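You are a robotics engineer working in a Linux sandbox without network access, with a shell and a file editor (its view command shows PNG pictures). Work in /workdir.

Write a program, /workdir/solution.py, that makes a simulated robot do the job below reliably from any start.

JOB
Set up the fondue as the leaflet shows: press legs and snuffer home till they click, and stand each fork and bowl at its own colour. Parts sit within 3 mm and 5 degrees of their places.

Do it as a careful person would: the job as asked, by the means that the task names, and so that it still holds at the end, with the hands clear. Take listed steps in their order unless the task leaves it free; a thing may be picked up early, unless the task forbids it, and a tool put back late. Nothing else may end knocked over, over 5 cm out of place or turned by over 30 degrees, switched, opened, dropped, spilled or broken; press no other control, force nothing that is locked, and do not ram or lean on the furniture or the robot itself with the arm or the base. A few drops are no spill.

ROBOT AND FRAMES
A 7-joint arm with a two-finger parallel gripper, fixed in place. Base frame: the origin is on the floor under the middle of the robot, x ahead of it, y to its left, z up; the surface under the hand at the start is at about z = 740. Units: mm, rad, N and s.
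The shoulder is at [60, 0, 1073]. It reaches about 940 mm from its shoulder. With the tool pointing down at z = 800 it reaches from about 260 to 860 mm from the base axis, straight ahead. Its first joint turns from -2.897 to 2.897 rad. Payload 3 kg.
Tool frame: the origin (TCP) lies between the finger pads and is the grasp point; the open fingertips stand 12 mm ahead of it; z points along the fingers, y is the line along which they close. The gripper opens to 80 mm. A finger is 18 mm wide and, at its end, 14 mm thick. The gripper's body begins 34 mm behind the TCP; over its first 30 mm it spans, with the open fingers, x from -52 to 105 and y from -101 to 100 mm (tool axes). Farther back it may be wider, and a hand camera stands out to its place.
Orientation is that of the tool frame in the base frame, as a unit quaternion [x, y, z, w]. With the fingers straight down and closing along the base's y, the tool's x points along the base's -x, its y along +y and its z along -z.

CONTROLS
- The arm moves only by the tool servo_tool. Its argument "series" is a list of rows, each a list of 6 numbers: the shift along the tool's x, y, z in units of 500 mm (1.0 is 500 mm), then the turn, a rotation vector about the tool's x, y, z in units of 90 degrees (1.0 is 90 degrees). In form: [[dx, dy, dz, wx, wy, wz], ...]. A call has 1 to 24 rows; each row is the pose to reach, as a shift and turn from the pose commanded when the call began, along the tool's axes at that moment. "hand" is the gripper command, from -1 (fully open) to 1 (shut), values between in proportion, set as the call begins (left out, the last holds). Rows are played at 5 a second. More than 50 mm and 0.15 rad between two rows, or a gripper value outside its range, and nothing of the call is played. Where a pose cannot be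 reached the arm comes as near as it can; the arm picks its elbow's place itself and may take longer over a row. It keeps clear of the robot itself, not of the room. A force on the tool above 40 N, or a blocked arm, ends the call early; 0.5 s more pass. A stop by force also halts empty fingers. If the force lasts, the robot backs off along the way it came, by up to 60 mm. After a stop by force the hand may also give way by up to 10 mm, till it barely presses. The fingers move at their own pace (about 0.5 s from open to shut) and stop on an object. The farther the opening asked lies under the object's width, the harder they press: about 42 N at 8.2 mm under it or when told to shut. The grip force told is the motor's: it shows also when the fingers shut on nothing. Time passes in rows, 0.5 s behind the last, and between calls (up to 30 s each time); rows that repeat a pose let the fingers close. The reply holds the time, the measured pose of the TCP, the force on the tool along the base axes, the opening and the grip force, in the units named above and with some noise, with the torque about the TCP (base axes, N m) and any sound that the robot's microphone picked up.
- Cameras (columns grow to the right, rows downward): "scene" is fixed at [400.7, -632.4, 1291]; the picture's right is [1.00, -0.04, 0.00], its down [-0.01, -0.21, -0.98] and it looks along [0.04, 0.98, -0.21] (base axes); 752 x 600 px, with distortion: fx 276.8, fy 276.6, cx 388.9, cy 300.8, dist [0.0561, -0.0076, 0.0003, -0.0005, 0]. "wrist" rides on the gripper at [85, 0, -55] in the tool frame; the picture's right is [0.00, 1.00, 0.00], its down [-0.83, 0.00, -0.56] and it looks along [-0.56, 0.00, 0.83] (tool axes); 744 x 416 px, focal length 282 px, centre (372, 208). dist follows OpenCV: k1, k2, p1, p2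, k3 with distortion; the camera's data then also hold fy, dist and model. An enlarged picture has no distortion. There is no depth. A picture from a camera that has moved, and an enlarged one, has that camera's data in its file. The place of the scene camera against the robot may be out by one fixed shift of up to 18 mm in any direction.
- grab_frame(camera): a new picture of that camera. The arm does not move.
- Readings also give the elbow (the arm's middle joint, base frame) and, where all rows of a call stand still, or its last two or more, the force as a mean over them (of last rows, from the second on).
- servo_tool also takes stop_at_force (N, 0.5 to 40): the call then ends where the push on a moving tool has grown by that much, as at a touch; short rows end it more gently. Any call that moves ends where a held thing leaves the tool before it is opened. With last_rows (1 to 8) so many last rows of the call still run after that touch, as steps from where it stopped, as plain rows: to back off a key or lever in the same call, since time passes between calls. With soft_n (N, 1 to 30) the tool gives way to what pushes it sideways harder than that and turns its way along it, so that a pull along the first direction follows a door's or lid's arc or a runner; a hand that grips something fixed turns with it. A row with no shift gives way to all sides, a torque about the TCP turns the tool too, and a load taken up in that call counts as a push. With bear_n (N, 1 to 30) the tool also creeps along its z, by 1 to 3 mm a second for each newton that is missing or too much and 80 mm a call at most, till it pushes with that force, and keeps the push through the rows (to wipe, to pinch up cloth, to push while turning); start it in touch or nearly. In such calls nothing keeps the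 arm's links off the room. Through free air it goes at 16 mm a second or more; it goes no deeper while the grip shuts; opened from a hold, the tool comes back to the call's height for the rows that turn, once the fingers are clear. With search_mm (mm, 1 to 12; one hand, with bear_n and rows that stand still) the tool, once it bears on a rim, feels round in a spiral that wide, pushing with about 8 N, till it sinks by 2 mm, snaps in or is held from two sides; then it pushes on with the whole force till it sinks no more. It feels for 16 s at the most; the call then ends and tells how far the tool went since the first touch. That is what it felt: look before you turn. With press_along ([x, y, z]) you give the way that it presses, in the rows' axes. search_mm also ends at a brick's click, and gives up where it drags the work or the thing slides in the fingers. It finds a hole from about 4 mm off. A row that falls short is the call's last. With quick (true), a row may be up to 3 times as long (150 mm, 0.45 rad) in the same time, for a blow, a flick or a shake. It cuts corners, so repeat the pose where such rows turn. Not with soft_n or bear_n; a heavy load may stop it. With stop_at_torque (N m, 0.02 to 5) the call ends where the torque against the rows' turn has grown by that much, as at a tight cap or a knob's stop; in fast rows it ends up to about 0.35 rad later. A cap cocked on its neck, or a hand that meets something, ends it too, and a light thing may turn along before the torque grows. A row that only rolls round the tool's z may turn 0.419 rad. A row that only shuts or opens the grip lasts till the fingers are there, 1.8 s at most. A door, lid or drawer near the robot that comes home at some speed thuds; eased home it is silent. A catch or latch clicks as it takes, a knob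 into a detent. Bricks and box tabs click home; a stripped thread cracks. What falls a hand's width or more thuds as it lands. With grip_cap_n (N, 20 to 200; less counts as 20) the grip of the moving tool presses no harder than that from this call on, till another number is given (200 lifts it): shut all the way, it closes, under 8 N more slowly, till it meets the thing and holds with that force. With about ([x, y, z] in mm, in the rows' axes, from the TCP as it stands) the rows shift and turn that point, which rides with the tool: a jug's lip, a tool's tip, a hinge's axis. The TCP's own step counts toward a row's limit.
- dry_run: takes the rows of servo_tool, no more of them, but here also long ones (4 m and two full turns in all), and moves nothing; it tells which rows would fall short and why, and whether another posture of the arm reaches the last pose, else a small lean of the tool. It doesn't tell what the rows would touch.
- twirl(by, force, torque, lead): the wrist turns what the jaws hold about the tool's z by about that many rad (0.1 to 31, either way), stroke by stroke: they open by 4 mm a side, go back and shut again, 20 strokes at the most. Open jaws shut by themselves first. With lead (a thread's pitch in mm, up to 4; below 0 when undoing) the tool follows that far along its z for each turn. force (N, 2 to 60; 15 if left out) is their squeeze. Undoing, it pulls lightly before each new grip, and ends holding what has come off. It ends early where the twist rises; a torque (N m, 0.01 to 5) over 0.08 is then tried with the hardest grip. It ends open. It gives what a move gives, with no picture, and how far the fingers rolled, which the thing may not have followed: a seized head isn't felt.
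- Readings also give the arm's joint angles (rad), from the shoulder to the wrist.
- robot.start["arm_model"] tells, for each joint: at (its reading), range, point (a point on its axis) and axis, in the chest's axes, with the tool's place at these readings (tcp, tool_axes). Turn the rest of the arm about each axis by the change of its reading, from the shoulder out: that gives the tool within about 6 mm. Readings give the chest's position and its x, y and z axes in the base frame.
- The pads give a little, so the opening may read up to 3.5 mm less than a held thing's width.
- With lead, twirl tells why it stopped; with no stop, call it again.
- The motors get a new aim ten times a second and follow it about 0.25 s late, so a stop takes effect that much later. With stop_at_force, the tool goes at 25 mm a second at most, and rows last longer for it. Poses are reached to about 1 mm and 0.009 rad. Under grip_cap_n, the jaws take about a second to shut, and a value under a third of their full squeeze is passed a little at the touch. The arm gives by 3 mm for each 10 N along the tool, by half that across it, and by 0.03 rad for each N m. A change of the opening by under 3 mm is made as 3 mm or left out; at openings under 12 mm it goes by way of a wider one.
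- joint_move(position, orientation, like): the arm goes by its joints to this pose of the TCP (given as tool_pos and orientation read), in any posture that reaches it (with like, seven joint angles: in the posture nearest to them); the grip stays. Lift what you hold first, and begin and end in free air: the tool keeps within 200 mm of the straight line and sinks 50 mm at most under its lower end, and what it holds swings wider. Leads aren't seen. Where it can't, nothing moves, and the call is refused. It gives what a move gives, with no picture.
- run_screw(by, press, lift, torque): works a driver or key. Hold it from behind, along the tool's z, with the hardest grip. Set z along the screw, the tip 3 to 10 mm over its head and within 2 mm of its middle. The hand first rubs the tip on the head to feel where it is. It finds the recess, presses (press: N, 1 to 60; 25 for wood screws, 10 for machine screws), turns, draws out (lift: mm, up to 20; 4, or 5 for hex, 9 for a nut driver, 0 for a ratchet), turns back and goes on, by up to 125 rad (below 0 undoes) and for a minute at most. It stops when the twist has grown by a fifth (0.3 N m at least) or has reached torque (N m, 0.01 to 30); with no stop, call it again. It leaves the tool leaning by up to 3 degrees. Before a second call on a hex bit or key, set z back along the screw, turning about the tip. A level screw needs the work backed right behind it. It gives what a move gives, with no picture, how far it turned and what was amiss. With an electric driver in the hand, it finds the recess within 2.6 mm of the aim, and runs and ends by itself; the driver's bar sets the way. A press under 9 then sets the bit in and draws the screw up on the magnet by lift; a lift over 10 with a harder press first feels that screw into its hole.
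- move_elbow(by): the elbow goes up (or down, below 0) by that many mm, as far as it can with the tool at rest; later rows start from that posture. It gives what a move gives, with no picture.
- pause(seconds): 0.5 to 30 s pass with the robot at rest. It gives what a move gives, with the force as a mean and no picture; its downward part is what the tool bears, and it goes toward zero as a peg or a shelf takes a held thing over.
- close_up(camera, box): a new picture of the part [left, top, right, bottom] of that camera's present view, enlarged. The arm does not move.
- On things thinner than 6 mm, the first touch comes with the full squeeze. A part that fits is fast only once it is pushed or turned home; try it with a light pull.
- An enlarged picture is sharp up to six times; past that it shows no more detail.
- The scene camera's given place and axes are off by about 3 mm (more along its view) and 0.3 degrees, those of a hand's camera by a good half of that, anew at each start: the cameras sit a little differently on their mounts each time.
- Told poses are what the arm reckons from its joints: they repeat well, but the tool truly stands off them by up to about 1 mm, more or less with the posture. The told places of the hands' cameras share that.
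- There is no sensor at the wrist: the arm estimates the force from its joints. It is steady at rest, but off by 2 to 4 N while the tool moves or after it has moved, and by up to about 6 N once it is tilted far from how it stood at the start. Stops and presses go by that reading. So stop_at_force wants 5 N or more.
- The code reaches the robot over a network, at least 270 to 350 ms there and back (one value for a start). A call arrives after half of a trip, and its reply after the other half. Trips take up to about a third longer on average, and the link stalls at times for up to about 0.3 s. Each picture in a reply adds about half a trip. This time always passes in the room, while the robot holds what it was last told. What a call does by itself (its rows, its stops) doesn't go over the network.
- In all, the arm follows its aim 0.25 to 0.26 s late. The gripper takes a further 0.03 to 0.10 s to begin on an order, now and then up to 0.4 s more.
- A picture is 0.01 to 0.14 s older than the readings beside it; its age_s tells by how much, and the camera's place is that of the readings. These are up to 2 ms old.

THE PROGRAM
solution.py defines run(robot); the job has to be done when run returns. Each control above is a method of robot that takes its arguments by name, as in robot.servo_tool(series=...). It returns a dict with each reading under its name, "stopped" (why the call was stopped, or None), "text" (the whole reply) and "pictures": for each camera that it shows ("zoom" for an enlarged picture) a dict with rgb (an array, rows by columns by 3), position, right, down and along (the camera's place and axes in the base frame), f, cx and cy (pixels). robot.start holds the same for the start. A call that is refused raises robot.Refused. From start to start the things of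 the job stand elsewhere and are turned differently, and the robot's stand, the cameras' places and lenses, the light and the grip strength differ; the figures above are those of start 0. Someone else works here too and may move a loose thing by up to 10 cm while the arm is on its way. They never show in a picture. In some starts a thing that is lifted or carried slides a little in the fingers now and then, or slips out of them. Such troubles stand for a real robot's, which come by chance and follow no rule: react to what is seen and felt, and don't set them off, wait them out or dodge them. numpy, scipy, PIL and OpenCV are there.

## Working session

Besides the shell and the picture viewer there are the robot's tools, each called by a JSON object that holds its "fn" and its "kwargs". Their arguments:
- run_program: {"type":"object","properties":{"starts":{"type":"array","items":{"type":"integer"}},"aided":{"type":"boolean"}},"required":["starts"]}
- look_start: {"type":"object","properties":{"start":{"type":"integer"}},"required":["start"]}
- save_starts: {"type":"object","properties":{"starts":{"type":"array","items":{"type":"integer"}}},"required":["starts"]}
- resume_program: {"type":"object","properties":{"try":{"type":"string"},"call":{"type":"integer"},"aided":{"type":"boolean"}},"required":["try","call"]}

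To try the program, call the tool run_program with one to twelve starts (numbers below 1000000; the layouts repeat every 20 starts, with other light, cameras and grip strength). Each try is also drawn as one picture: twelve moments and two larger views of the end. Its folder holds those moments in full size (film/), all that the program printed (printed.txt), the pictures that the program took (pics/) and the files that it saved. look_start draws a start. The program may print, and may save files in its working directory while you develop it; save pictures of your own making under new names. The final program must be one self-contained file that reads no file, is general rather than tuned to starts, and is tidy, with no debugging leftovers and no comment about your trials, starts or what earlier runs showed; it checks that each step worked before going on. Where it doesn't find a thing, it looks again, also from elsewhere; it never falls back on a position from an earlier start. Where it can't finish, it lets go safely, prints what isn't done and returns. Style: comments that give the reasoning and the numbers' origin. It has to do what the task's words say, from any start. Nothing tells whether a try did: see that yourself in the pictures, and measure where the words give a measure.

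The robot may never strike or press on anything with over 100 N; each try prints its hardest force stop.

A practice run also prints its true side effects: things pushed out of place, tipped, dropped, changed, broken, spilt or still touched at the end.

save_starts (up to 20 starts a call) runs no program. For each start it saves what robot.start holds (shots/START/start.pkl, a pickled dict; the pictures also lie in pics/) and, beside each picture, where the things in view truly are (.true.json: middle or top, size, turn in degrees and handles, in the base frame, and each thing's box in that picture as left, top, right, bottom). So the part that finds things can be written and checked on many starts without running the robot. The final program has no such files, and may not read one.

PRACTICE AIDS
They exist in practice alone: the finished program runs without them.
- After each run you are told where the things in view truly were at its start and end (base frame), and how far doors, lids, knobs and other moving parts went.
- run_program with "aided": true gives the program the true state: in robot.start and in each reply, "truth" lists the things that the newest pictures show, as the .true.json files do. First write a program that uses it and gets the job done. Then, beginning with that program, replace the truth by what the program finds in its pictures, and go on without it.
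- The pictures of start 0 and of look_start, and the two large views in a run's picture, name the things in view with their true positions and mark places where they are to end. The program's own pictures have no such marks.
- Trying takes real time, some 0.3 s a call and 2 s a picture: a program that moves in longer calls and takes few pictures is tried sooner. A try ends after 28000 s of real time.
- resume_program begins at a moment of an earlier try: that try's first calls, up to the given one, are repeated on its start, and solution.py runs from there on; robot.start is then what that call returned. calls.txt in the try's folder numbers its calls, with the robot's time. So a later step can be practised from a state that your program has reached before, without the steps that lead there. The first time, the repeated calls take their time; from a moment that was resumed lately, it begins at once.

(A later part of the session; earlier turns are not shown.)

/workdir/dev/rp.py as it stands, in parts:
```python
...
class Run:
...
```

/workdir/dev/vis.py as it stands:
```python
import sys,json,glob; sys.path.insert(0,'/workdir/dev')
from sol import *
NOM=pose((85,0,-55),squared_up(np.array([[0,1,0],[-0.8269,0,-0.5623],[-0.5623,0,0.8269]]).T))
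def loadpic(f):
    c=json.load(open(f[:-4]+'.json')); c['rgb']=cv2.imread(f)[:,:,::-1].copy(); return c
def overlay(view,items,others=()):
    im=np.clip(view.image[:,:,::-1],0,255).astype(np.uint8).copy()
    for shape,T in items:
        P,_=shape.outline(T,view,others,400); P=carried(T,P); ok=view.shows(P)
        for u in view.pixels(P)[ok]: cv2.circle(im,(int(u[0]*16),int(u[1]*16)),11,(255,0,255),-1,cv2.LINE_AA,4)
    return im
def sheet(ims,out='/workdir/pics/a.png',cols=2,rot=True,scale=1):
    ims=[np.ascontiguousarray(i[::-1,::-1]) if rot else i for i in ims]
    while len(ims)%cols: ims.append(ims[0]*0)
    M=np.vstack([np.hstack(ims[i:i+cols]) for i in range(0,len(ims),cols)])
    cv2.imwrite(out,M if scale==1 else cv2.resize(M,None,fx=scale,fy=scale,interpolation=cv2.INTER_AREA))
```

```bash
cd /workdir; cut -c1-190 runs/019_start3/printed.txt | grep -v cand | head -50; cd dev; ./x <<'EOF'
from rp import *
r=Run(19)
for n in range(30,97):
    k,kw,d=r.log[n]
    if k=='servo_tool': print(n,len(kw['series']),(np.array(kw['series'][-1][:3])*500).round(1),(np.array(kw['series'][-1][3:])*90).round(1),kw.get('hand'),'->',d['tool_pos'],np.array(d['joint angles']).round(2),d['wrist_force'],d['finger_gap'],(d['stopped'] or '')[:20])
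    else: print(n,k,d.get('text','')[:100] if k=='dry_run' else '')
EOF
```

```text
[0 1s] BOARD [467.3 325.7 740.4] -44.84 mount [-0.75  0.54 -3.24] [-0.0002 -0.001  -0.    ]
[7 43s] SURVEY missing []
[7 43s] PLAN pot (259.9 67.5 3.9 lean 0.0 yaw -0) 0.5s cost 0.95 grip 0.00 pick (259.6 3.5 71.9 lean 177.0 yaw 180) end (-0.0 -63.9 200.0 lean 177.0 yaw 180) n 2
[10 54s]    see pot v10 (260.1 67.1 3.6 lean 0.1 yaw -0) score 0.87 moved [-0.1 -0.4 -0.3]
[13 60s]    see pot v13 (259.9 66.9 3.9 lean 0.3 yaw 0) score 0.81 moved [-0.2 -0.   0.3]
[15 64s]   took gap 2.9 held [0.2 0.  1. ]
[19 79s]    held pot v19 shift [-0.  -1.1  0.3] turn [ 0.   0.2 -0.2] score 0.81 (-0.6 -0.6 116.8 lean 0.3 yaw 0)
[19 79s]    see ring v19 (2.7 -0.0 96.8 lean 0.0 yaw -0) score 0.42 moved [ 1.9 -1.9 -0.2]
[22 87s]    held pot v22 shift [ 0.  -0.1 -0. ] turn [-0.1  0.2 -0.1] score 0.80 (2.6 1.0 116.2 lean 0.4 yaw 0)
[22 87s]    see ring v22 (3.1 0.0 96.7 lean 0.0 yaw -0) score 0.49 moved [ 0.2 -0.2 -0.1]
[25 94s]   aligned off [-0.5 -0.3 16.1] lean 0.5
[26 100s]     servo_tool STOP stopped in row 11: the force on the tool changed by as much as was asked; t [] z 909.6 gap 2.9
[26 100s]   put off [-0.3 -0.4  0.3]
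[30 107s]    see pot v30 (4.3 0.6 99.6 lean 0.1 yaw -0) score 0.87 moved [ 1.3 -0.5 -0.1]
[30 107s]   at seat True off [ 1.3 -0.5 -0.1] across/along [0.02 0.  ]
[30 107s]   SITS pot True off [ 1.3 -0.5 -0.1]
[30 117s] PLAN white fork (-275.0 80.3 23.9 lean 89.9 yaw 2) 9.2s cost 9.76 grip 0.25 pick (-270.3 -93.7 26.4 lean 160.1 yaw -88) end (98.4 68.7 321.5 lean 110.0 yaw -150) n 2
[33 133s]    jump err 0.07
[36 137s]    see white fork v36 (-275.0 79.4 23.6 lean 89.8 yaw 2) score 0.80 moved [-0.6 -0.6 -0.4]
[40 146s]    see white fork v40 (-275.1 79.7 23.8 lean 90.0 yaw 2) score 0.69 moved [0.1 0.3 0.2]
[41 149s]   took gap 10.4 held [-0.7 -0.   0.3]
[45 178s]    held white fork v45 shift [-0.5 -0.2 -0.1] turn [ 0.5 -0.8 -0.3] score 0.75 (99.2 69.0 85.1 lean 0.8 yaw -59)
[45 178s]    see board v45 (1.7 0.4 -0.3 lean 0.0 yaw -0) score 0.87 moved [ 1.5 -0.9 -0.3]
[48 186s]   aligned off [ 0.2  0.  65.1] lean 0.4
[50 204s]     servo_tool STOP stopped in row 12: the force on the tool changed by as much as was asked; t [] z 934.7 gap 10.8
[50 204s]   put off [-0.2 -0.  -0.6]
[59 228s]    held white fork v59 shift [ 0. -0.  0.] turn [-0.3 -0.2  0.1] score 0.69 (98.0 69.0 21.3 lean 0.4 yaw -59)
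[61 236s]    held white fork v61 shift [ 0.  0. -0.] turn [ 0.6 -0.  -0.2] score 0.68 (97.8 69.0 21.2 lean 0.1 yaw -58)
[61 236s]   plumb 32s tip [ 0.5 -0.1  1. ] across/along [ 0.07 -0.06]
[64 244s]    see white fork v64 (97.6 62.8 20.1 lean 6.2 yaw -58) score 0.80 moved [-2.8 -4.1  0.1]
[64 244s]   at seat True off [ 8.5 -3.4 -0.5] across/along [ 1.95 -5.48]
white fork: the arm fell 11 mm short
[68 251s] PLAN white fork (97.6 62.8 20.1 lean 6.2 yaw -58) 0.9s cost 1.16 grip 0.25 pick (111.8 77.8 192.9 lean 104.3 yaw -166) end (98.5 68.4 261.0 lean 110.0 yaw -158) n 2
[71 255s]    see white fork v71 (94.2 66.9 21.4 lean 6.2 yaw -55) score 0.72 moved [0.6 5.3 1.3]
[75 264s]    see white fork v75 (94.6 66.2 19.9 lean 6.2 yaw -56) score 0.65 moved [-0.2 -0.8 -1.5]
[80 274s]   took gap 10.8 held [-1.1  0.  -1.6]
[81 279s] MISHAP in bring the arm fell 10 mm short
white fork: the arm fell 10 mm short
[84 289s]     servo_tool STOP stopped in row 7: the force on the tool changed by as much as was asked; th [] z 988.5 gap 10.8
[87 302s]     servo_tool STOP  ['heard: thud'] z 1058.1 gap 17.6
[88 305s] PLAN white fork (100.6 62.7 75.0 lean 6.2 yaw -58) 1.3s cost 1.44 grip 0.25 pick (114.1 77.4 247.9 lean 106.6 yaw 157) end (98.6 67.4 262.9 lean 110.0 yaw 172) n 2
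[93 311s]    see white fork v93 (124.6 71.3 61.9 lean 1.7 yaw -57) score 0.28 moved [ 23.  -11.  -13.1]
[93 311s] MISHAP in take it is not where it was
white fork: it is not where it was
[96 315s] MISHAP in look_at there is no place to look from
Traceback (most recent call last):
  File "solution.py", line 1799, in run
    if globals().get('RESUME'): _resume(robot)
                                ~~~~~~~^^^^^^^
  File "solution.py", line 1796, in _resume
30 grab_frame 
31 dry_run every row is in reach
32 5 [  -0.9   10.  -178.1] [0. 0. 0.] None -> [425.6, 279.0, 1119.7] [ 0.66 -0.33 -0.01  2.31 -0.    1.1   1.44] [0.2, -0.8, 1.0] 79.9 
33 joint_move 
34 dry_run every row is in reach
35 8 [ 96.3   0.8 266.6] [-0.1  0.   0.2] None -> [209.6, 450.7, 836.9] [ 1.62  0.27 -0.48  2.57 -0.93  0.    1.3 ] [1.5, 2.6, 0.9] 79.9 
36 grab_frame 
37 1 [ 1.3 -0.7 -0.1] [-0.  0. -0.] None -> [208.8, 449.4, 836.9] [ 1.63  0.27 -0.48  2.58 -0.93  0.    1.3 ] [1.9, 2.2, 1.4] 79.9 
38 3 [15.3  0.  42.3] [-0.  0. -0.] 0.5625 -> [209.2, 449.3, 792.0] [ 1.79  0.48 -0.65  2.52 -0.98 -0.17  1.43] [1.0, 1.9, 2.8] 18.0 
39 9 [ 8.5  0.  23.5] [-0.  0. -0.] 0.5625 -> [208.7, 449.0, 766.2] [ 1.86  0.6  -0.7   2.5  -0.93 -0.26  1.44] [1.9, 1.0, 0.0] 18.0 
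40 grab_frame 
41 1 [0. 0. 0.] [-0.  0. -0.] 1.0 -> [208.8, 448.8, 766.2] [ 1.86  0.6  -0.7   2.5  -0.93 -0.26  1.44] [1.5, 1.8, 0.9] 10.4 
42 20 [-100.4   -0.2 -277.9] [-0.  0. -0.] None -> [209.2, 448.2, 1061.6] [ 1.54 -0.36 -0.26  2.55 -0.41  0.66  0.76] [0.1, 1.1, -0.4] 10.4 
43 16 [-144.5 -372.2   52.4] [-28.7  80.4  61.3] None -> [585.4, 305.3, 1061.2] [ 0.48  1.08 -0.54  0.67  1.19  2.53  0.77] [1.2, 1.2, -0.8] 10.8 
44 7 [-56.8  -0.   20.7] [0. 0. 0.] None -> [584.7, 304.7, 1000.4] [ 0.52  1.11 -0.55  0.78  1.11  2.45  0.63] [0.6, 1.4, 0.5] 10.8 
45 close_up 
46 1 [-0.9 -0.5 -2.1] [0.1 0.7 0.2] None -> [586.5, 303.2, 1000.1] [ 0.5   1.13 -0.54  0.74  1.12  2.47  0.65] [0.1, 1.2, -1.1] 10.8 
47 1 [ 0.3 -0.   0.4] [ 0. -0. -0.] None -> [586.6, 303.2, 1000.4] [ 0.5   1.13 -0.54  0.74  1.12  2.47  0.65] [0.1, 1.4, -1.2] 10.8 
48 1 [ 0.1 -0.1  0.6] [ 0. -0. -0.] None -> [585.8, 303.4, 1000.4] [ 0.51  1.12 -0.55  0.76  1.12  2.46  0.65] [0.3, -0.5, -1.2] 10.8 
49 24 [-44.7   0.2  15.6] [ 0. -0. -0.] None -> [585.8, 303.2, 953.6] [ 0.54  1.2  -0.62  0.76  1.16  2.44  0.58] [3.1, -1.1, -1.0] 10.8 
50 12 [-22.4   0.1   7.8] [ 0. -0. -0.] None -> [585.8, 303.8, 934.7] [ 0.54  1.22 -0.61  0.76  1.14  2.41  0.56] [1.7, -1.0, 0.4] 10.8 stopped in row 12: t
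51 1 [ 0.7  0.  -0.9] [0.  0.2 0. ] None -> [586.8, 303.6, 935.9] [ 0.52  1.23 -0.6   0.74  1.15  2.42  0.58] [2.2, -0.2, -1.6] 10.8 
52 1 [ 0.2 -0.  -0. ] [ 0.1 -0.2  0. ] None -> [586.7, 303.7, 935.8] [ 0.52  1.23 -0.6   0.74  1.15  2.42  0.58] [2.1, -0.4, -1.5] 10.8 
53 1 [ 0.2 -0.1 -0.1] [ 0.1 -0.2  0. ] None -> [586.6, 303.6, 935.8] [ 0.53  1.22 -0.61  0.75  1.14  2.42  0.56] [1.9, -0.2, -1.2] 10.8 
54 1 [ 0.2  0.  -0.2] [-0.   0.2  0.1] None -> [586.5, 302.7, 936.4] [ 0.54  1.22 -0.61  0.76  1.14  2.42  0.56] [2.0, 0.3, -1.3] 10.8 
55 1 [-0.1  0.6  0.1] [0.  0.2 0.1] None -> [586.7, 303.5, 936.6] [ 0.52  1.23 -0.6   0.73  1.15  2.43  0.59] [2.4, -0.6, -1.5] 10.8 
56 1 [-0.2  0.1  0.1] [-0.  -0.1 -0.2] None -> [586.5, 303.7, 936.1] [ 0.52  1.23 -0.6   0.74  1.15  2.42  0.58] [2.5, -1.0, -1.3] 10.8 
57 1 [ 0.  -0.  -0.2] [ 0.1 -0.2  0. ] None -> [586.3, 303.8, 936.1] [ 0.53  1.22 -0.6   0.75  1.14  2.42  0.57] [1.8, -0.8, -1.3] 10.8 
58 1 [-0.  -0.  -0.3] [-0.   0.2  0.1] None -> [586.4, 303.7, 936.2] [ 0.53  1.22 -0.6   0.75  1.14  2.42  0.57] [1.8, -0.7, -1.4] 10.8 
59 close_up 
60 1 [-0.1  0.  -0.2] [ 0.2  0.3 -0.1] None -> [587.5, 303.7, 936.3] [ 0.52  1.24 -0.59  0.72  1.16  2.43  0.59] [2.4, 1.7, -0.2] 10.8 
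61 close_up 
62 1 [0. 0. 0.] [-0.  0.  0.] 0.6 -> [587.6, 303.8, 936.2] [ 0.51  1.25 -0.59  0.7   1.16  2.44  0.59] [2.7, 2.0, -0.1] 15.8 
63 1 [0. 0. 0.] [-0.  0.  0.] 0.5 -> [587.5, 303.8, 936.2] [ 0.51  1.25 -0.59  0.7   1.16  2.44  0.59] [2.7, 1.9, 0.0] 19.8 
64 grab_frame 
65 5 [ -6.5   0.  -14.1] [1.4 4.9 1.3] None -> [591.7, 301.3, 935.5] [ 0.34  1.34 -0.24  0.48  0.98  2.43  0.77] [1.4, 1.2, -0.8] 19.8 
66 1 [0. 0. 0.] [ 0. -0.  0.] 0.505 -> [591.7, 301.7, 935.6] [ 0.34  1.34 -0.24  0.47  0.98  2.44  0.77] [0.6, 0.2, -1.8] 19.8 
67 5 [ 67.   -0.9 -20.3] [ 0. -0.  0.] None -> [591.3, 301.1, 1006.0] [ 0.33  1.24 -0.21  0.49  1.01  2.49  0.86] [0.8, 0.3, -2.8] 19.8 
68 1 [0. 0. 0.] [ 0. -0.  0.] -1.0 -> [591.3, 301.2, 1005.8] [ 0.33  1.24 -0.21  0.49  1.01  2.5   0.86] [1.6, -0.3, -3.3] 79.6 
69 dry_run every row is in reach
70 1 [-5.6  1.8 -9.8] [-5.9  2.7  3.6] None -> [602.3, 299.9, 1003.2] [ 0.32  1.17 -0.22  0.66  1.06  2.42  0.9 ] [0.1, -0.1, -3.9] 79.6 
71 grab_frame 
72 2 [ 1.   1.6 -0.6] [ 2.6  0.4 -2.2] None -> [602.9, 301.2, 1003.5] [ 0.27  1.31 -0.12  0.41  1.07  2.47  1.02] [1.0, -0.8, -1.0] 79.6 
73 3 [-43.7   0.9  10.8] [-0. -0.  0.] 0.5625 -> [603.2, 300.1, 958.9] [ 0.28  1.32 -0.12  0.48  0.99  2.42  0.92] [1.7, 0.3, -0.1] 17.6 
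74 9 [-24.3   0.5   6. ] [-0. -0.  0.] 0.5625 -> [603.0, 299.2, 933.6] [ 0.26  1.38 -0.06  0.43  0.94  2.4   0.92] [2.3, 0.3, -0.4] 17.6 
75 grab_frame 
76 1 [0.3 1.6 0.7] [ 1.1  0.4 -1.5] None -> [600.1, 300.9, 934.6] [0.07 1.41 0.68 0.51 0.3  2.29 1.01] [0.6, 0.3, -1.2] 17.6 
77 1 [-1.4  0.7 -2. ] [-0. -0.  0.] None -> [600.5, 300.6, 935.3] [0.08 1.42 0.68 0.48 0.3  2.31 1.02] [0.8, 0.7, -2.9] 17.6 
78 1 [-1.8  0.9 -1.5] [-0. -0.  0.] None -> [600.8, 300.1, 933.3] [0.09 1.44 0.69 0.44 0.3  2.32 1.02] [0.3, 0.4, -1.6] 17.6 
79 1 [-0.1  1.2 -1.5] [-0. -0.  0.] None -> [600.7, 300.1, 933.4] [0.09 1.44 0.69 0.44 0.3  2.32 1.02] [0.4, 0.5, -1.5] 17.6 
80 1 [ 0.  0. -0.] [-0. -0.  0.] 1.0 -> [600.6, 300.0, 933.4] [0.09 1.44 0.69 0.44 0.3  2.32 1.02] [0.3, 0.3, -1.5] 10.8 
81 5 [ 67.1   0.2 -16.1] [-0. -0.  0.] None -> [599.6, 301.9, 1002.3] [0.02 1.29 0.73 0.61 0.35 2.3  1.09] [0.3, 0.9, -2.2] 10.8 
82 1 [-1.2  0.   0.3] [ 0. -0. -0.] None -> [600.1, 302.1, 1001.4] [0.02 1.29 0.72 0.61 0.35 2.3  1.09] [0.4, -0.8, -1.3] 10.8 
83 1 [-0.9 -0.5 -3.4] [-2.2 -0.3  2.3] None -> [603.0, 300.0, 1001.1] [-0.03  1.23  0.71  0.73  0.36  2.22  1.1 ] [0.3, -0.9, 0.5] 10.8 
84 24 [-67.2   3.2  17.2] [ 0. -0.  0.] None -> [603.0, 299.9, 988.5] [-0.02  1.24  0.7   0.73  0.36  2.22  1.09] [0.7, 0.0, 0.7] 10.8 stopped in row 7: th
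85 1 [0. 0. 0.] [ 0. -0.  0.] 0.5625 -> [603.0, 299.9, 988.5] [-0.02  1.24  0.7   0.73  0.36  2.22  1.09] [0.8, 0.0, 0.1] 17.6 
86 1 [0. 0. 0.] [ 0. -0.  0.] 0.5599999999999999 -> [603.0, 299.9, 988.5] [-0.02  1.24  0.7   0.73  0.36  2.22  1.09] [0.8, 0.1, 0.1] 17.6 
87 5 [ 67.7  -3.2 -17.3] [ 0. -0.  0.] None -> [603.4, 299.5, 1058.1] [-0.01  1.2   0.73  0.64  0.42  2.3   1.2 ] [1.0, 0.1, 0.4] 17.6 
88 1 [-0.  0. -0.] [ 0. -0.  0.] -1.0 -> [603.4, 299.5, 1058.1] [-0.01  1.2   0.73  0.64  0.42  2.3   1.2 ] [1.0, 0.1, 0.5] 79.6 
89 dry_run every row is in reach
90 1 [ 1.7 -0.1 -0.4] [ 0. -0.  0.] None -> [603.6, 300.6, 1060.3] [-0.    1.21  0.74  0.63  0.42  2.3   1.21] [0.6, -0.3, 0.4] 79.6 
91 4 [-0.5 -1.3 -1.9] [-28.   -0.2  10.5] None -> [604.9, 298.3, 1060.5] [-0.33  0.71  0.71  1.52  0.71  1.63  1.15] [1.4, 0.5, -1.0] 79.6 
92 1 [-2.2  0.2  0.7] [-0. -0.  0.] None -> [604.7, 298.5, 1057.9] [-0.33  0.71  0.7   1.52  0.71  1.63  1.15] [1.8, 0.9, 0.0] 79.6 
93 grab_frame 
94 1 [0. 0. 0.] [-0. -0.  0.] -0.9899999999999998 -> [604.8, 298.5, 1058.0] [-0.33  0.71  0.7   1.52  0.71  1.63  1.15] [1.7, 0.8, 0.0] 79.6 
95 5 [ 66.8  -6.4 -20. ] [-0. -0.  0.] None -> [605.2, 298.8, 1128.2] [-0.35  0.64  0.73  1.46  0.76  1.7   1.24] [0.4, 0.4, -0.7] 79.6 
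96 1 [0. 0. 0.] [-0. -0.  0.] -1.0 -> [604.7, 298.5, 1128.1] [-0.35  0.64  0.73  1.46  0.76  1.7   1.24] [0.5, 1.0, -1.1] 79.6 
```

```bash
cd /workdir && wc -l src/*.py && cat src/f_job.py
```

```text
  321 src/a_shapes.py
  255 src/b_vision.py
  213 src/c_planning.py
  129 src/d_arm.py
  210 src/e_scene.py
  577 src/f_job.py
 1705 total


# ---------------------------------------------------------------------------------------------
# The job
# ---------------------------------------------------------------------------------------------

HOVER = 70  # from this far above a grip, the part is in the middle of the wrist camera's picture
HIGH = TABLE + 380  # joint moves sink 50 mm at most, and the leaflet's top is 280 over the table
JUMP = 1.0  # the cost of changing the arm's posture
AWKWARD = 10  # a plan that costs more than this comes very near a joint's limit or another thing

# tool: its pose in the part's frame; pick, place: the tool at both ends; way: the carry between.
Plan = namedtuple("Plan", "cost grip tool pick way place", defaults=[None] * 5)


def course(plan):
    return [plan.pick, *plan.way, plan.place]


def leave(part, grip):
    """How far the hand rises until its fingertips, at most 15 mm under the TCP, clear the part."""
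    return part.shape.height - grip.tool[2, 3] + 25


class Job:
    def __init__(self, robot):
        self.arm = Arm(robot)
        self.chain, self.scene = self.arm.chain, Scene(self.arm.chain.shoulder)
        self.board = self.scene.board
        self.held = None  # the pose of the part in the fingers, in the tool frame
        self.way_back = []  # the carry that led to where the hand is, reversed

    # -- Getting about -------------------------------------------------------------------------

    def staging(self, T):
        """A pose high over T, at a distance from the shoulder where the arm has postures to
        choose from."""
        out = (carried(T, (0, 0, -207)) - self.chain.shoulder) * (1, 1, 0)
        return at_height(shifted(T, unit(out) * np.clip(norm(out), 400, 560) - out), HIGH)

    def arrival(self, relief, start, onward=(), shunned=()):
        """The cost of coming to start in a posture that lasts through the onward poses, and the
        joint move (pose, posture) that is needed for it, if any."""
        def way_from(T):
            return [T, *relief.travel(T, start), *onward]

        def allowed(q):
            return np.all([np.ones(len(q)), *(norm(q - old, axis=1) > 0.4 for old in shunned)], 0)

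        chain, now, cost = self.chain, self.arm.joints[None], np.inf
        if allowed(now)[0]:
            cost = strain(chain.follow(now, way_from(self.arm.aim), relief)[1])[0]
        if cost > JUMP:
            # Postures that suit the way's end are followed backwards to its beginning.
            way = way_from(self.staging(start))
            q, slack = chain.postures(way[-1][None], 64, relief, varied=True)
            q, least = chain.follow(q, way[::-1], relief)
            q = q[(slack >= 0) & (least >= 0) & allowed(q)]
            if len(q):
                # Postures far from the joints' middles tend to leave no way on afterwards.
                costs = (JUMP + strain(chain.follow(q, way, relief)[1])
                         + 0.03 * abs(q - now).sum(1) + 0.15 * abs(q[:, 0]))
                if costs.min() < cost:
                    return costs.min(), (way[0], q[costs.argmin()])
        return cost, None

    def ascend(self, relief):
        """Up into free air, since joint moves don't heed the room. Close to the shoulder the
        present posture may not get there straight: it steps aside, or goes back as it came."""
        arm, here, back = self.arm, self.arm.aim, self.way_back
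        self.way_back = []
        down = tool_pose(here[:3, 3], bearing(here[:3, 1]) - 90 * DEG)
        axis = pose(self.chain.shoulder)
        asides = [self.staging(axis @ spin(a) @ inv(axis) @ T)
                  for T in (here, down) for a in (0, 0.4, -0.4, 0.8, -0.8)]
        for top in (HIGH,) if back else (HIGH, HIGH - 50, HIGH - 100):
            for aside in (*asides, here):
                way = relief.travel(here, at_height(aside, top))
                if (self.chain.follow(arm.joints[None], [here, *way], relief)[1][0] >= 0
                        and arm.reaches(way)):
                    return arm.travel(way)
        if not back:
            raise Mishap("the arm finds no way up")
        arm.travel(back)
        return self.ascend(relief)

    def go(self, goal, onward=()):
        """Takes the empty hand to goal. The robot's own dry run has the last word on a way; and a
        joint move may be refused, or end in another posture than was asked."""
        arm, relief, shunned = self.arm, self.scene.relief(), []
        for _ in range(6):
            cost, jump = self.arrival(relief, goal, onward, shunned)
            if np.isinf(cost):
                break
            if jump:
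                self.ascend(relief)
                try:
                    arm.jump(*jump)
                except arm.robot.Refused:
                    shunned.append(jump[1])
                    continue
            way = relief.travel(arm.aim, goal)
            slack = self.chain.follow(arm.joints[None], [arm.aim, *way, *onward], relief)[1]
            if strain(slack)[0] < cost + 2 and arm.reaches([*way, *onward]):
                self.way_back = []
                return arm.travel(way)
            shunned += [arm.joints, jump[1]] if jump else [arm.joints]
        raise Mishap("the arm finds no posture for it")

    def pose_costs(self, relief, poses, gap, floor=TRAY):
        """For each tool pose, what it costs in room for the hand and in strain on the arm."""
        costs = relief.tightness(poses, gap, floor)
        # The fingers close about level, and point down or sideways.
        costs[(abs(poses[:, 2, 1]) > 0.3) | (poses[:, 2, 2] > -0.15)] = np.inf
        free = np.isfinite(costs)
        if free.any():
            slack = self.chain.postures(poses[free], 8, relief)[1].reshape(-1, 8).max(1)
            costs[free] += 0.5 * strain(slack)
        return costs

    def look_at(self, target, distance, facing=None, tilt=-20):
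        """Points the wrist camera at the target, if possible towards this bearing and with this
        tilt of the tool in degrees (at -34 the camera looks straight down)."""
        relief, poses, costs = self.scene.relief(), [], []
        for a in np.arange(0, 360, 15) * DEG:
            for change in (0, -12, 12, 24):
                T = tool_pose(target, a, (tilt + change) * DEG)
                # A little before the picture's middle, as the fingers hide its far side.
                poses.append(shifted(T, target - carried(T @ self.arm.mount,
                                                         (0, -0.12 * distance, distance))))
                costs.append(abs(change) / 20 + (0.4 * apart(T, self.arm.aim)[1] if facing is None
                                                 else 2 * abs(wrapped(a - facing))))
        poses = np.array(poses)
        costs, best = costs + self.pose_costs(relief, poses, 80), (np.inf, 0)
        for i in np.argsort(costs)[:10]:
            if costs[i] < best[0]:
                best = min(best, (costs[i] + self.arrival(relief, poses[i])[0], i))
        if np.isinf(best[0]):
            raise Mishap("there is no place to look from")
        self.go(poses[best[1]])

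    # -- Finding things ------------------------------------------------------------------------

    def find_board(self):
        """Looks for the board's round edge and then for the turn at which its fittings match:
        first from where the arm stands, then from high up in a fan of directions."""
        arm = self.arm
        for degrees in (None, 25, 0, 50, -25, 75, -50):
            if degrees is not None:
                a = degrees * DEG
                T = tool_pose(self.chain.shoulder * (1, 1, 0) + 450 * heading(a) + UP * HIGH,
                              a, -12 * DEG)
                arm.jump(T, (a, -0.2, 0, 2.1, 0, 0.9, 0))
            view, found = arm.view(), []
            ahead = view.eye + view.camera[:3, 2] * (TABLE - view.eye[2]) / view.camera[2, 2]
            for T in sweep(view, BOARD_EDGE, [pose(UP * TABLE)], ahead, 400, 4, 3):
                T = max((T @ spin(a * DEG) for a in range(0, 360, 3)),
                        key=lambda T: scores(view, BOARD, T, stacked(grid(8, 2.7)), 2.7).max())
                found.append(self.scene.refined([view], self.board, T, ROUGH))
            if found and max(f[1] for f in found) > 1.2 * MATCH:
                self.board.pose = max(found, key=lambda f: f[1])[0]
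                return
        raise Mishap("the board is nowhere to be seen")

    def study_board(self):
        """Views from four sides give the camera's mount, the board's pose and its colours."""
        ahead, views = bearing(self.board.pose[:3, 1]), []
        for side, tilt in ((0, -32), (75, -8), (0, 8), (-75, -8)):
            self.look_at(self.board.middle, 250, ahead + side * DEG, tilt)
            views.append(self.arm.view())
        self.board.pose = self.scene.refined(views, self.board, self.board.pose, ROUGH)[0]
        self.board.pose, self.arm.mount = calibrated(views, self.board.pose, self.arm.told_mount)
        tubes = places_by_colour(views, self.board.pose, TUBES, np.vstack(
            [circle(0, 0, 75, 7.2, 8)[0], np.outer((50, 56, 62), UP)]), FORK_COLOURS)
        coasters = places_by_colour(views, self.board.pose, COASTERS,
                                    circle(0, 0, 25, 31.2, 24)[0], BOWL_COLOURS)
        self.scene.parts = make_parts(self.board, tubes, coasters)

    def pick_out(self, view, parts, centre, reach, anyhow, least):
        """Notes those of the parts that match better than least in the view. Gives the places of
        the doubtful matches, the best first."""
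        doubts = []
        for part in parts:
            if part.pose is None:
                found = self.scene.candidates(view, part, centre, reach, anyhow)
                if found and found[0][1] > least:
                    part.pose, part.untouched, part.view = found[0][0], not anyhow, view
                    if part.untouched and part.packed is LEG_IN_CUP:
                        self.scene.fittings.append(Thing("cup", CUP, part.pose))
                else:
                    doubts += [(value, carried(T, part.shape.hull)) for T, value in found]
        return [hull for value, hull in sorted(doubts, key=lambda d: -d[0]) if value > 0.5 * MATCH]

    def hunt(self, parts, centre, reach, anyhow=False, sides=3):
        """Looks over a round patch, from one side after another, until the parts are found. The
        surroundings of doubtful matches are enlarged and searched again."""
        centre, facing = np.r_[centre[:2], self.board.pose[2, 3] + CLUTTER], None
        for _ in range(sides):
            if all(part.pose is not None for part in parts):
                break
            self.look_at(centre, 1.5 * reach, facing)
            facing, enlarged = bearing(-self.arm.tool[:3, 0]) + 120 * DEG, []
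            for hull in self.pick_out(self.arm.view(), parts, centre, reach, anyhow, SURE):
                middle = hull.mean(0)
                if (len(enlarged) < 3 and any(part.pose is None for part in parts)
                        and all(norm(middle - other) > 45 for other in enlarged)):
                    enlarged.append(middle)
                    view = self.arm.view(np.vstack([hull, circle(*middle, 70, 8)[0]]))
                    self.pick_out(view, parts, middle, 90, anyhow, 1.1 * MATCH)

    def survey(self):
        """The parts lie on two trays, one on either side of the board."""
        stove, table_ware = self.scene.parts[:8], self.scene.parts[8:]
        for parts, side in ((table_ware[::-1], -1), (stove[::-1], 1)):
            self.hunt(parts, carried(self.board.pose, (310 * side, -20, 0)), 220)
        self.scene.floor_spots = [part.pose for part in stove if part.pose is not None
                                  and part.shape in (BURNER, SNUFFER, POT)]
        # The legs are all alike: the nearest is taken first, which frees the others.
        legs = [part for part in stove if part.shape is LEG and part.pose is not None]
        for leg, T in zip(legs, sorted((leg.pose for leg in legs), key=lambda T: norm(T[:2, 3]))):
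            leg.pose = T

    def find(self, part):
        """Looks for a part that was moved or dropped: near its last place, then everywhere."""
        patches = [(carried(self.board.pose, (x, y, 0)), 190) for x, y in (
            (0, 0), (250, -60), (-250, -60), (400, 80), (-400, 80))]
        if part.last_pose is not None:
            last = carried(part.last_pose, part.shape.probe)
            patches = [(last, 150), *sorted(patches, key=lambda patch: norm(patch[0] - last))]
        part.disproved = []
        for centre, reach in patches:
            for _ in range(3):
                self.hunt([part], centre, reach, True, 2)
                if part.pose is None:
                    break
                if self.confirm(part):
                    return True
                part.disproved.append(part.middle)
                part.pose = None
        print(f"{part.name}: it is nowhere to be seen")
        return False

    def confirm(self, part):
        """A second view, across the first, gives the part's height and tilt, or disproves it."""
        first = part.view
        self.look_at(part.middle, 190, bearing(first.camera[:3, 2]) + 90 * DEG, -8)
        second = self.arm.view(np.vstack([part.hull - 20 * UP, part.hull + 20 * UP]))
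        ray = unit(part.middle - first.eye)
        across = unit(np.cross(ray, first.camera[:3, 0]))
        T, value = self.scene.refined(
            [first, second], part, part.pose, (1.5, 1.5, 10, 0.1, 0.1, 0.05), part.loose,
            pose(carried(part.pose, part.shape.probe), np.c_[across, np.cross(ray, across), ray]))
        if value > MATCH:
            part.pose = T
        return value > MATCH

    # -- One part's cycle ----------------------------------------------------------------------

    def plan(self, part, target):
        """The cheapest grip, turn at the start and turn at the target, with the carry between."""
        relief, best = self.scene.relief(part), Plan(np.inf)
        spins = np.array([spin(2 * np.pi * i / part.folds) for i in range(part.folds)])
        floor = min(TRAY, part.hull[:, 2].min() - self.board.pose[2, 3])
        for grip in sorted(part.grips, key=lambda grip: grip.cost):
            if grip.cost > best.cost - 0.3:
                break
            picks, places = (T @ spins @ grip.tool for T in (part.pose, target))
            costs = self.pose_costs(relief, picks, grip.opening, floor)
            if np.isinf(costs).all():
                continue
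            costs += [0.1 * apart(T, self.arm.aim)[1]
                      + sum(apart(T, old)[1] < 0.4 for old in part.failed_picks) for T in picks]
            cosines = (np.einsum("iab,jab->ij", picks[:, :3, :3], places[:, :3, :3]) - 1) / 2
            costs = (costs[:, None] + self.pose_costs(relief, places, grip.width + 8)
                     + grip.cost + 0.3 * np.arccos(np.clip(cosines, -1, 1)))
            cloud = np.vstack([HAND, finger_points(grip.width),
                               carried(inv(grip.tool), part.shape.hull)])
            for trial in range(16):
                i, j = np.unravel_index(costs.argmin(), costs.shape)
                if not costs[i, j] < best.cost - 0.3 or (trial > 5 and best.grip):
                    break
                carries = relief.carries(picks[i], places[j], cloud, leave(part, grip))
                for effort, way in carries[:4]:
                    if costs[i, j] + effort < best.cost - 0.3:
                        plan = Plan(0, grip, spins[i] @ grip.tool, picks[i], way, places[j])
                        cost = (costs[i, j] + effort + self.arrival(
                            relief, shifted(plan.pick, UP * HOVER), course(plan))[0])
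                        if cost < best.cost:
                            best = plan._replace(cost=cost)
                near = [np.cos(2 * np.pi * (np.arange(part.folds) - k) / part.folds) > 0.85
                        for k in (i, j)]
                costs[np.ix_(*near)] = np.inf
        return best

    def relay(self, part, bound):
        """A plan for setting the part down where another has left room, if that carry and the one
        from there to the seat both cost less than bound."""
        now, spots = part.pose, []
        for spot in self.scene.vacant_spots(part):
            part.pose = spot
            spots.append((self.plan(part, self.scene.seat(part)).cost, spot))
        part.pose = now
        for cost, spot in sorted(spots, key=lambda option: option[0]):
            if cost < bound:
                plan = self.plan(part, spot)
                if plan.cost < bound:
                    return plan
        return None

    def take(self, part, plan):
        """Looks from above and again from between the fingers, since it may have been moved."""
        arm, scene, spread = self.arm, self.scene, LEVEL if part.untouched else ASKEW
        self.go(shifted(plan.pick, UP * HOVER), course(plan))
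        in_cup, views = part.untouched and part.shape is LEG, [arm.view()]
        T, value = scene.refined(views, part, part.pose, spread, LEG_IN_CUP if in_cup else None)
        if value < MATCH:
            raise Lost("it is not where it was")
        part.pose = T
        arm.correct(shifted(part.pose @ plan.tool, UP * HOVER), 1.2)
        for by, pace in ((HOVER - 25, 15), (25, 3)):
            goal = arm.aim[2, 3] - by
            if arm.lower(by, pace, hand=hand_for(plan.grip.opening)):
                if arm.aim[2, 3] - goal > 7 or by > 25:
                    raise Lost("the fingers met something")
                arm.rise(1)
        views.append(arm.view())
        T, value = scene.refined(views, part, part.pose, np.array(spread) / 2,
                                 LEG_IN_CUP if in_cup else part.in_hand)
        if value < 0.7 * MATCH:
            raise Lost("it is not between the fingers")
        part.pose = T
        arm.correct(at_height(part.pose @ plan.tool, arm.tool[2, 3]), 0.9)
        self.pinch(part, plan)

    def pinch(self, part, plan):
        arm = self.arm
        arm.fingers(0)
        if not -4 < arm.gap - plan.grip.width < 2 or arm.gap < 0.8:
            raise Lost(f"the fingers closed to {arm.gap:.0f} mm")
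        # The fingers centre the part between them.
        self.held = inv(arm.tool) @ part.pose
        self.held[1, 3] -= (self.held @ plan.tool)[1, 3]
        part.untouched = False

    def bring(self, part, plan):
        """Up, across and down are separate calls, because the arm cuts corners within one."""
        arm = self.arm
        arm.move([at_height(arm.aim, plan.way[0][2, 3])], 15)
        arm.move(plan.way[1:], 30)
        above = arm.aim[2, 3] - plan.place[2, 3] - part.entry - 12
        if above > 4 and arm.lower(above, 10):
            arm.rise(8)

    def see_held(self, view, part):
        """Measures how the part sits in the fingers. Their pads fix it across the gap; along them
        it may have slid and pitched."""
        others, frame = self.scene.things(part), view.tool
        found = [match([view], part.in_hand, frame @ self.held, spread, others, frame)
                 for spread in ((1, 0.4, 1, 0.01, 0.015, 0.01), (3, 0.5, 5, 0.03, 0.08, 0.04))]
        values = [score(view, part.in_hand, T, others) + bonus for T, bonus in zip(found, (0.06, 0))]
        if max(values) > 0.6 * MATCH:
            self.held = inv(frame) @ found[np.argmax(values)]
        part.pose = frame @ self.held

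    def align(self, part, height):
        """Brings the part over its seat. Part and seat are measured in the same picture, so most
        of the arm's and the camera's errors cancel."""
        arm, scene = self.arm, self.scene
        for _ in range(4):
            part.pose = arm.tool @ self.held
            around = carried(scene.seat(part), circle(0, 0, part.entry, 25, 8)[0])
            view = arm.view(np.vstack([part.hull, around]))
            self.see_held(view, part)
            T, value = scene.refined([view], part.base, part.base.pose,
                                     (1.5, 1.5, 0.4, 1e-4, 1e-4, 0.003))
            if value > 0.6 * MATCH:
                scene.shift(part.base, T)
            goal = shifted(scene.seat(part, part.pose), UP * height)
            distance, angle = apart(part.pose, at_height(goal, part.pose[2, 3]))
            arm.correct(goal @ inv(self.held), 0.55, self.held[:3, 3])
            if distance < 3 and angle < 2 * DEG:
                return

    def put(self, part):
        """Feels the part down into its seat and presses it home if it is one that clicks."""
        arm = self.arm

        def above():
            return (arm.tool @ self.held)[2, 3] - self.scene.seat(part)[2, 3]

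        for _ in range(3):
            self.align(part, part.entry + 10)
            clicks = arm.clicks
            # The arm gives 2 mm before it feels 7 N, so the aim lies under the seat.
            arm.lower(above() + 6, 2)
            if part.clicks and above() < part.entry - 1.5:
                for force in (20, 33):
                    if arm.clicks == clicks:
                        arm.lower(above() + 18, 2, force)
            if arm.clicks > clicks if part.clicks else above() < 2:
                return
            arm.rise(part.entry + 10 - above(), 10)
        raise Mishap("it does not go into its seat")

    def plumb(self, part, goal):
        """Brings a held fork to the goal in its tube. The joints stick and then jump by some 0.3
        degrees, so the aim is nudged, by less than the error, until the picture agrees."""
        arm = self.arm

        def close_enough():
            off = inv(goal) @ arm.tool @ self.held
            _, across, along = arm.tool[:3, :3].T @ (goal[:3, :3] @ (off[:3, 2] - UP))
            return (abs(along) < 0.1 * DEG and abs(across) < 0.4 * DEG
                    and norm(off[:2, 3]) < 1.6 and abs(off[2, 3]) < 0.7)

        for _ in range(4):
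            for _ in range(8):
                off = inv(arm.tool) @ goal @ inv(self.held)
                nudge = pose(0.65 * off[:3, 3], turn(0.65 * turn_vector(off[:3, :3])))
                arm.move([arm.aim @ nudge], 4)
                if close_enough():
                    break
            self.see_held(arm.view(part.hull), part)
            if close_enough():
                return

    def balance(self, part, plan):
        """A fork stays on its two points if it is let go within 0.3 degrees of plumb (1.3 along
        the line through them). Else it topples onto its tube's rim and leans by 6 degrees, more
        than the task allows; it is then pinched again and aimed a little against its fall."""
        arm, trim = self.arm, np.zeros(3)
        part.pose = arm.tool @ self.held
        # The floor has just been felt, with the pads and the arm giving by about 1 mm.
        seat = at_height(self.scene.seat(part, part.pose), part.pose[2, 3] + 1.5)
        for tries_left in range(5, -1, -1):
            self.plumb(part, pose(seat[:3, 3], turn(trim) @ seat[:3, :3]))
            self.let_go(part, plan.grip.width + 4)
            arm.fingers(plan.grip.width + 8)
            if not self.seen_at_seat(part, [arm.view()]) or self.is_home(part) or not tries_left:
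                return
            trim -= 0.08 * DEG * unit(np.cross(UP, part.pose[:3, 2]))
            arm.move([shifted(part.pose @ plan.tool, UP * 1.5)], 5)
            self.pinch(part, plan)

    def let_go(self, part, opening):
        part.pose, self.held = self.arm.tool @ self.held, None
        self.arm.fingers(opening)

    def withdraw(self, part, plan):
        self.arm.rise(leave(part, plan.grip), 15)
        self.way_back = plan.way[::-1]
        if np.isfinite(self.scene.relief().tightness(self.arm.tool[None], 80)[0]):
            self.arm.fingers(80)

    def is_home(self, part):
        """Within the task's 3 mm and 5 degrees, less what a measurement may be off."""
        middle = pose(part.shape.middle)
        distance, angle = apart(part.pose @ middle, self.scene.seat(part, part.pose) @ middle)
        return distance < 2.7 and angle < 4.5 * DEG

    def seen_at_seat(self, part, views):
        """Whether the views show the part on its seat, well or askew. If so, notes its pose."""
        seat = self.scene.seat(part, part.pose)
        T, value = self.scene.refined(views, part, seat, part.play,
                                      frame=pose(carried(seat, part.pivot)))
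        part.pose, part.view = T if value > MATCH else seat, views[-1]
        return value > MATCH

    def sits(self, part):
        """Checks the part at its seat; where one view leaves doubt, a second one decides."""
        first = self.arm.view(part.hull)
        if self.seen_at_seat(part, [first]) and self.is_home(part):
            return True
        self.look_at(part.middle, 190, bearing(first.camera[:3, 2]) + 90 * DEG, -8)
        if not self.seen_at_seat(part, [first, self.arm.view(part.hull)]):
            raise Lost("it is not at its seat")
        return self.is_home(part)

    def set_down(self, part, height, opening):
        """Lowers the tool to about this height, until the part stands, and lets go."""
        self.arm.lower(max(self.arm.aim[2, 3] - height, 0) + 10, 3)
        self.let_go(part, opening)

    def recover(self, part, plan, lost):
        """Leaves the hand empty and clear. A part that is still held goes back the way it came."""
        arm = self.arm
        if self.held is not None and arm.gap > 0.8:
            way = [plan.way[0], *subdivided(plan.way, 30, 0.12)]
            back = way[np.argmin([apart(T, arm.aim)[0] for T in way])::-1]
            with suppress(Mishap):
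                arm.move([at_height(arm.aim, way[0][2, 3])], 15)
                arm.move(back, 30)
            with suppress(Mishap):
                self.set_down(part, plan.pick[2, 3], plan.grip.opening)
        if self.held is not None:
            part.pose, self.held, lost = arm.tool @ self.held, None, True
        if lost and part.pose is not None:
            part.last_pose, part.pose = part.pose, None
        if plan.grip:
            part.failed_picks.append(plan.pick)
            with suppress(Mishap):
                arm.fingers(max(plan.grip.opening, arm.gap))
                arm.rise(HOVER, 15)
                arm.fingers(80)

    def install(self, part):
        for _ in range(5):
            plan = Plan(np.inf)
            if part.pose is None:
                if not self.find(part):
                    return False
                if not part.clicks and self.is_home(part):
                    return True
            try:
                plan = self.plan(part, self.scene.seat(part))
                relay = self.relay(part, plan.cost - 3) if plan.cost > AWKWARD else None
                plan = relay or plan
                if not plan.grip:
                    raise Mishap("no grip takes it to its seat")
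                self.take(part, plan)
                self.bring(part, plan)
                if relay:
                    self.set_down(part, plan.place[2, 3], plan.grip.opening)
                else:
                    self.put(part)
                    if part.topples:
                        self.balance(part, plan)
                    else:
                        self.let_go(part, plan.grip.width + 8)
                self.withdraw(part, plan)
                if relay:
                    continue
                if self.sits(part):
                    return True
                print(f"{part.name}: it does not sit right")
            except (Mishap, self.arm.robot.Refused) as mishap:
                print(f"{part.name}: {mishap}")
                self.recover(part, plan, isinstance(mishap, Lost))
        return False

    def review(self):
        """Later work may have toppled a fork or nudged a bowl or the pot, so these are checked
        again from above. The hand ends there, clear of everything."""
        for part in self.scene.parts[7:]:
            if part.done:
                try:
                    self.look_at(self.board.middle + UP * 60, 300, bearing(self.board.pose[:3, 1]))
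                    part.done = self.sits(part)
                except Lost:
                    part.last_pose, part.pose, part.done = part.pose, None, False

    def finish(self):
        """A part that can't be set up is left out, and with it whatever would rest on it."""
        parts = self.scene.parts
        for _ in range(3):
            for part in parts:
                if not part.done and all(other.done for other in part.needs):
                    part.done = self.install(part)
            self.review()
            if all(part.done for part in parts):
                return


def run(robot):
    job = Job(robot)
    try:
        job.find_board()
        job.study_board()
        job.survey()
        job.finish()
    except (Mishap, robot.Refused) as mishap:
        print(f"Stopped: {mishap}")
    missing = [part.name for part in job.scene.parts if not part.done]
    if missing or not job.scene.parts:
        print("Not set up:", ", ".join(missing) or "anything")
    else:
        print("The fondue is set up.")
```

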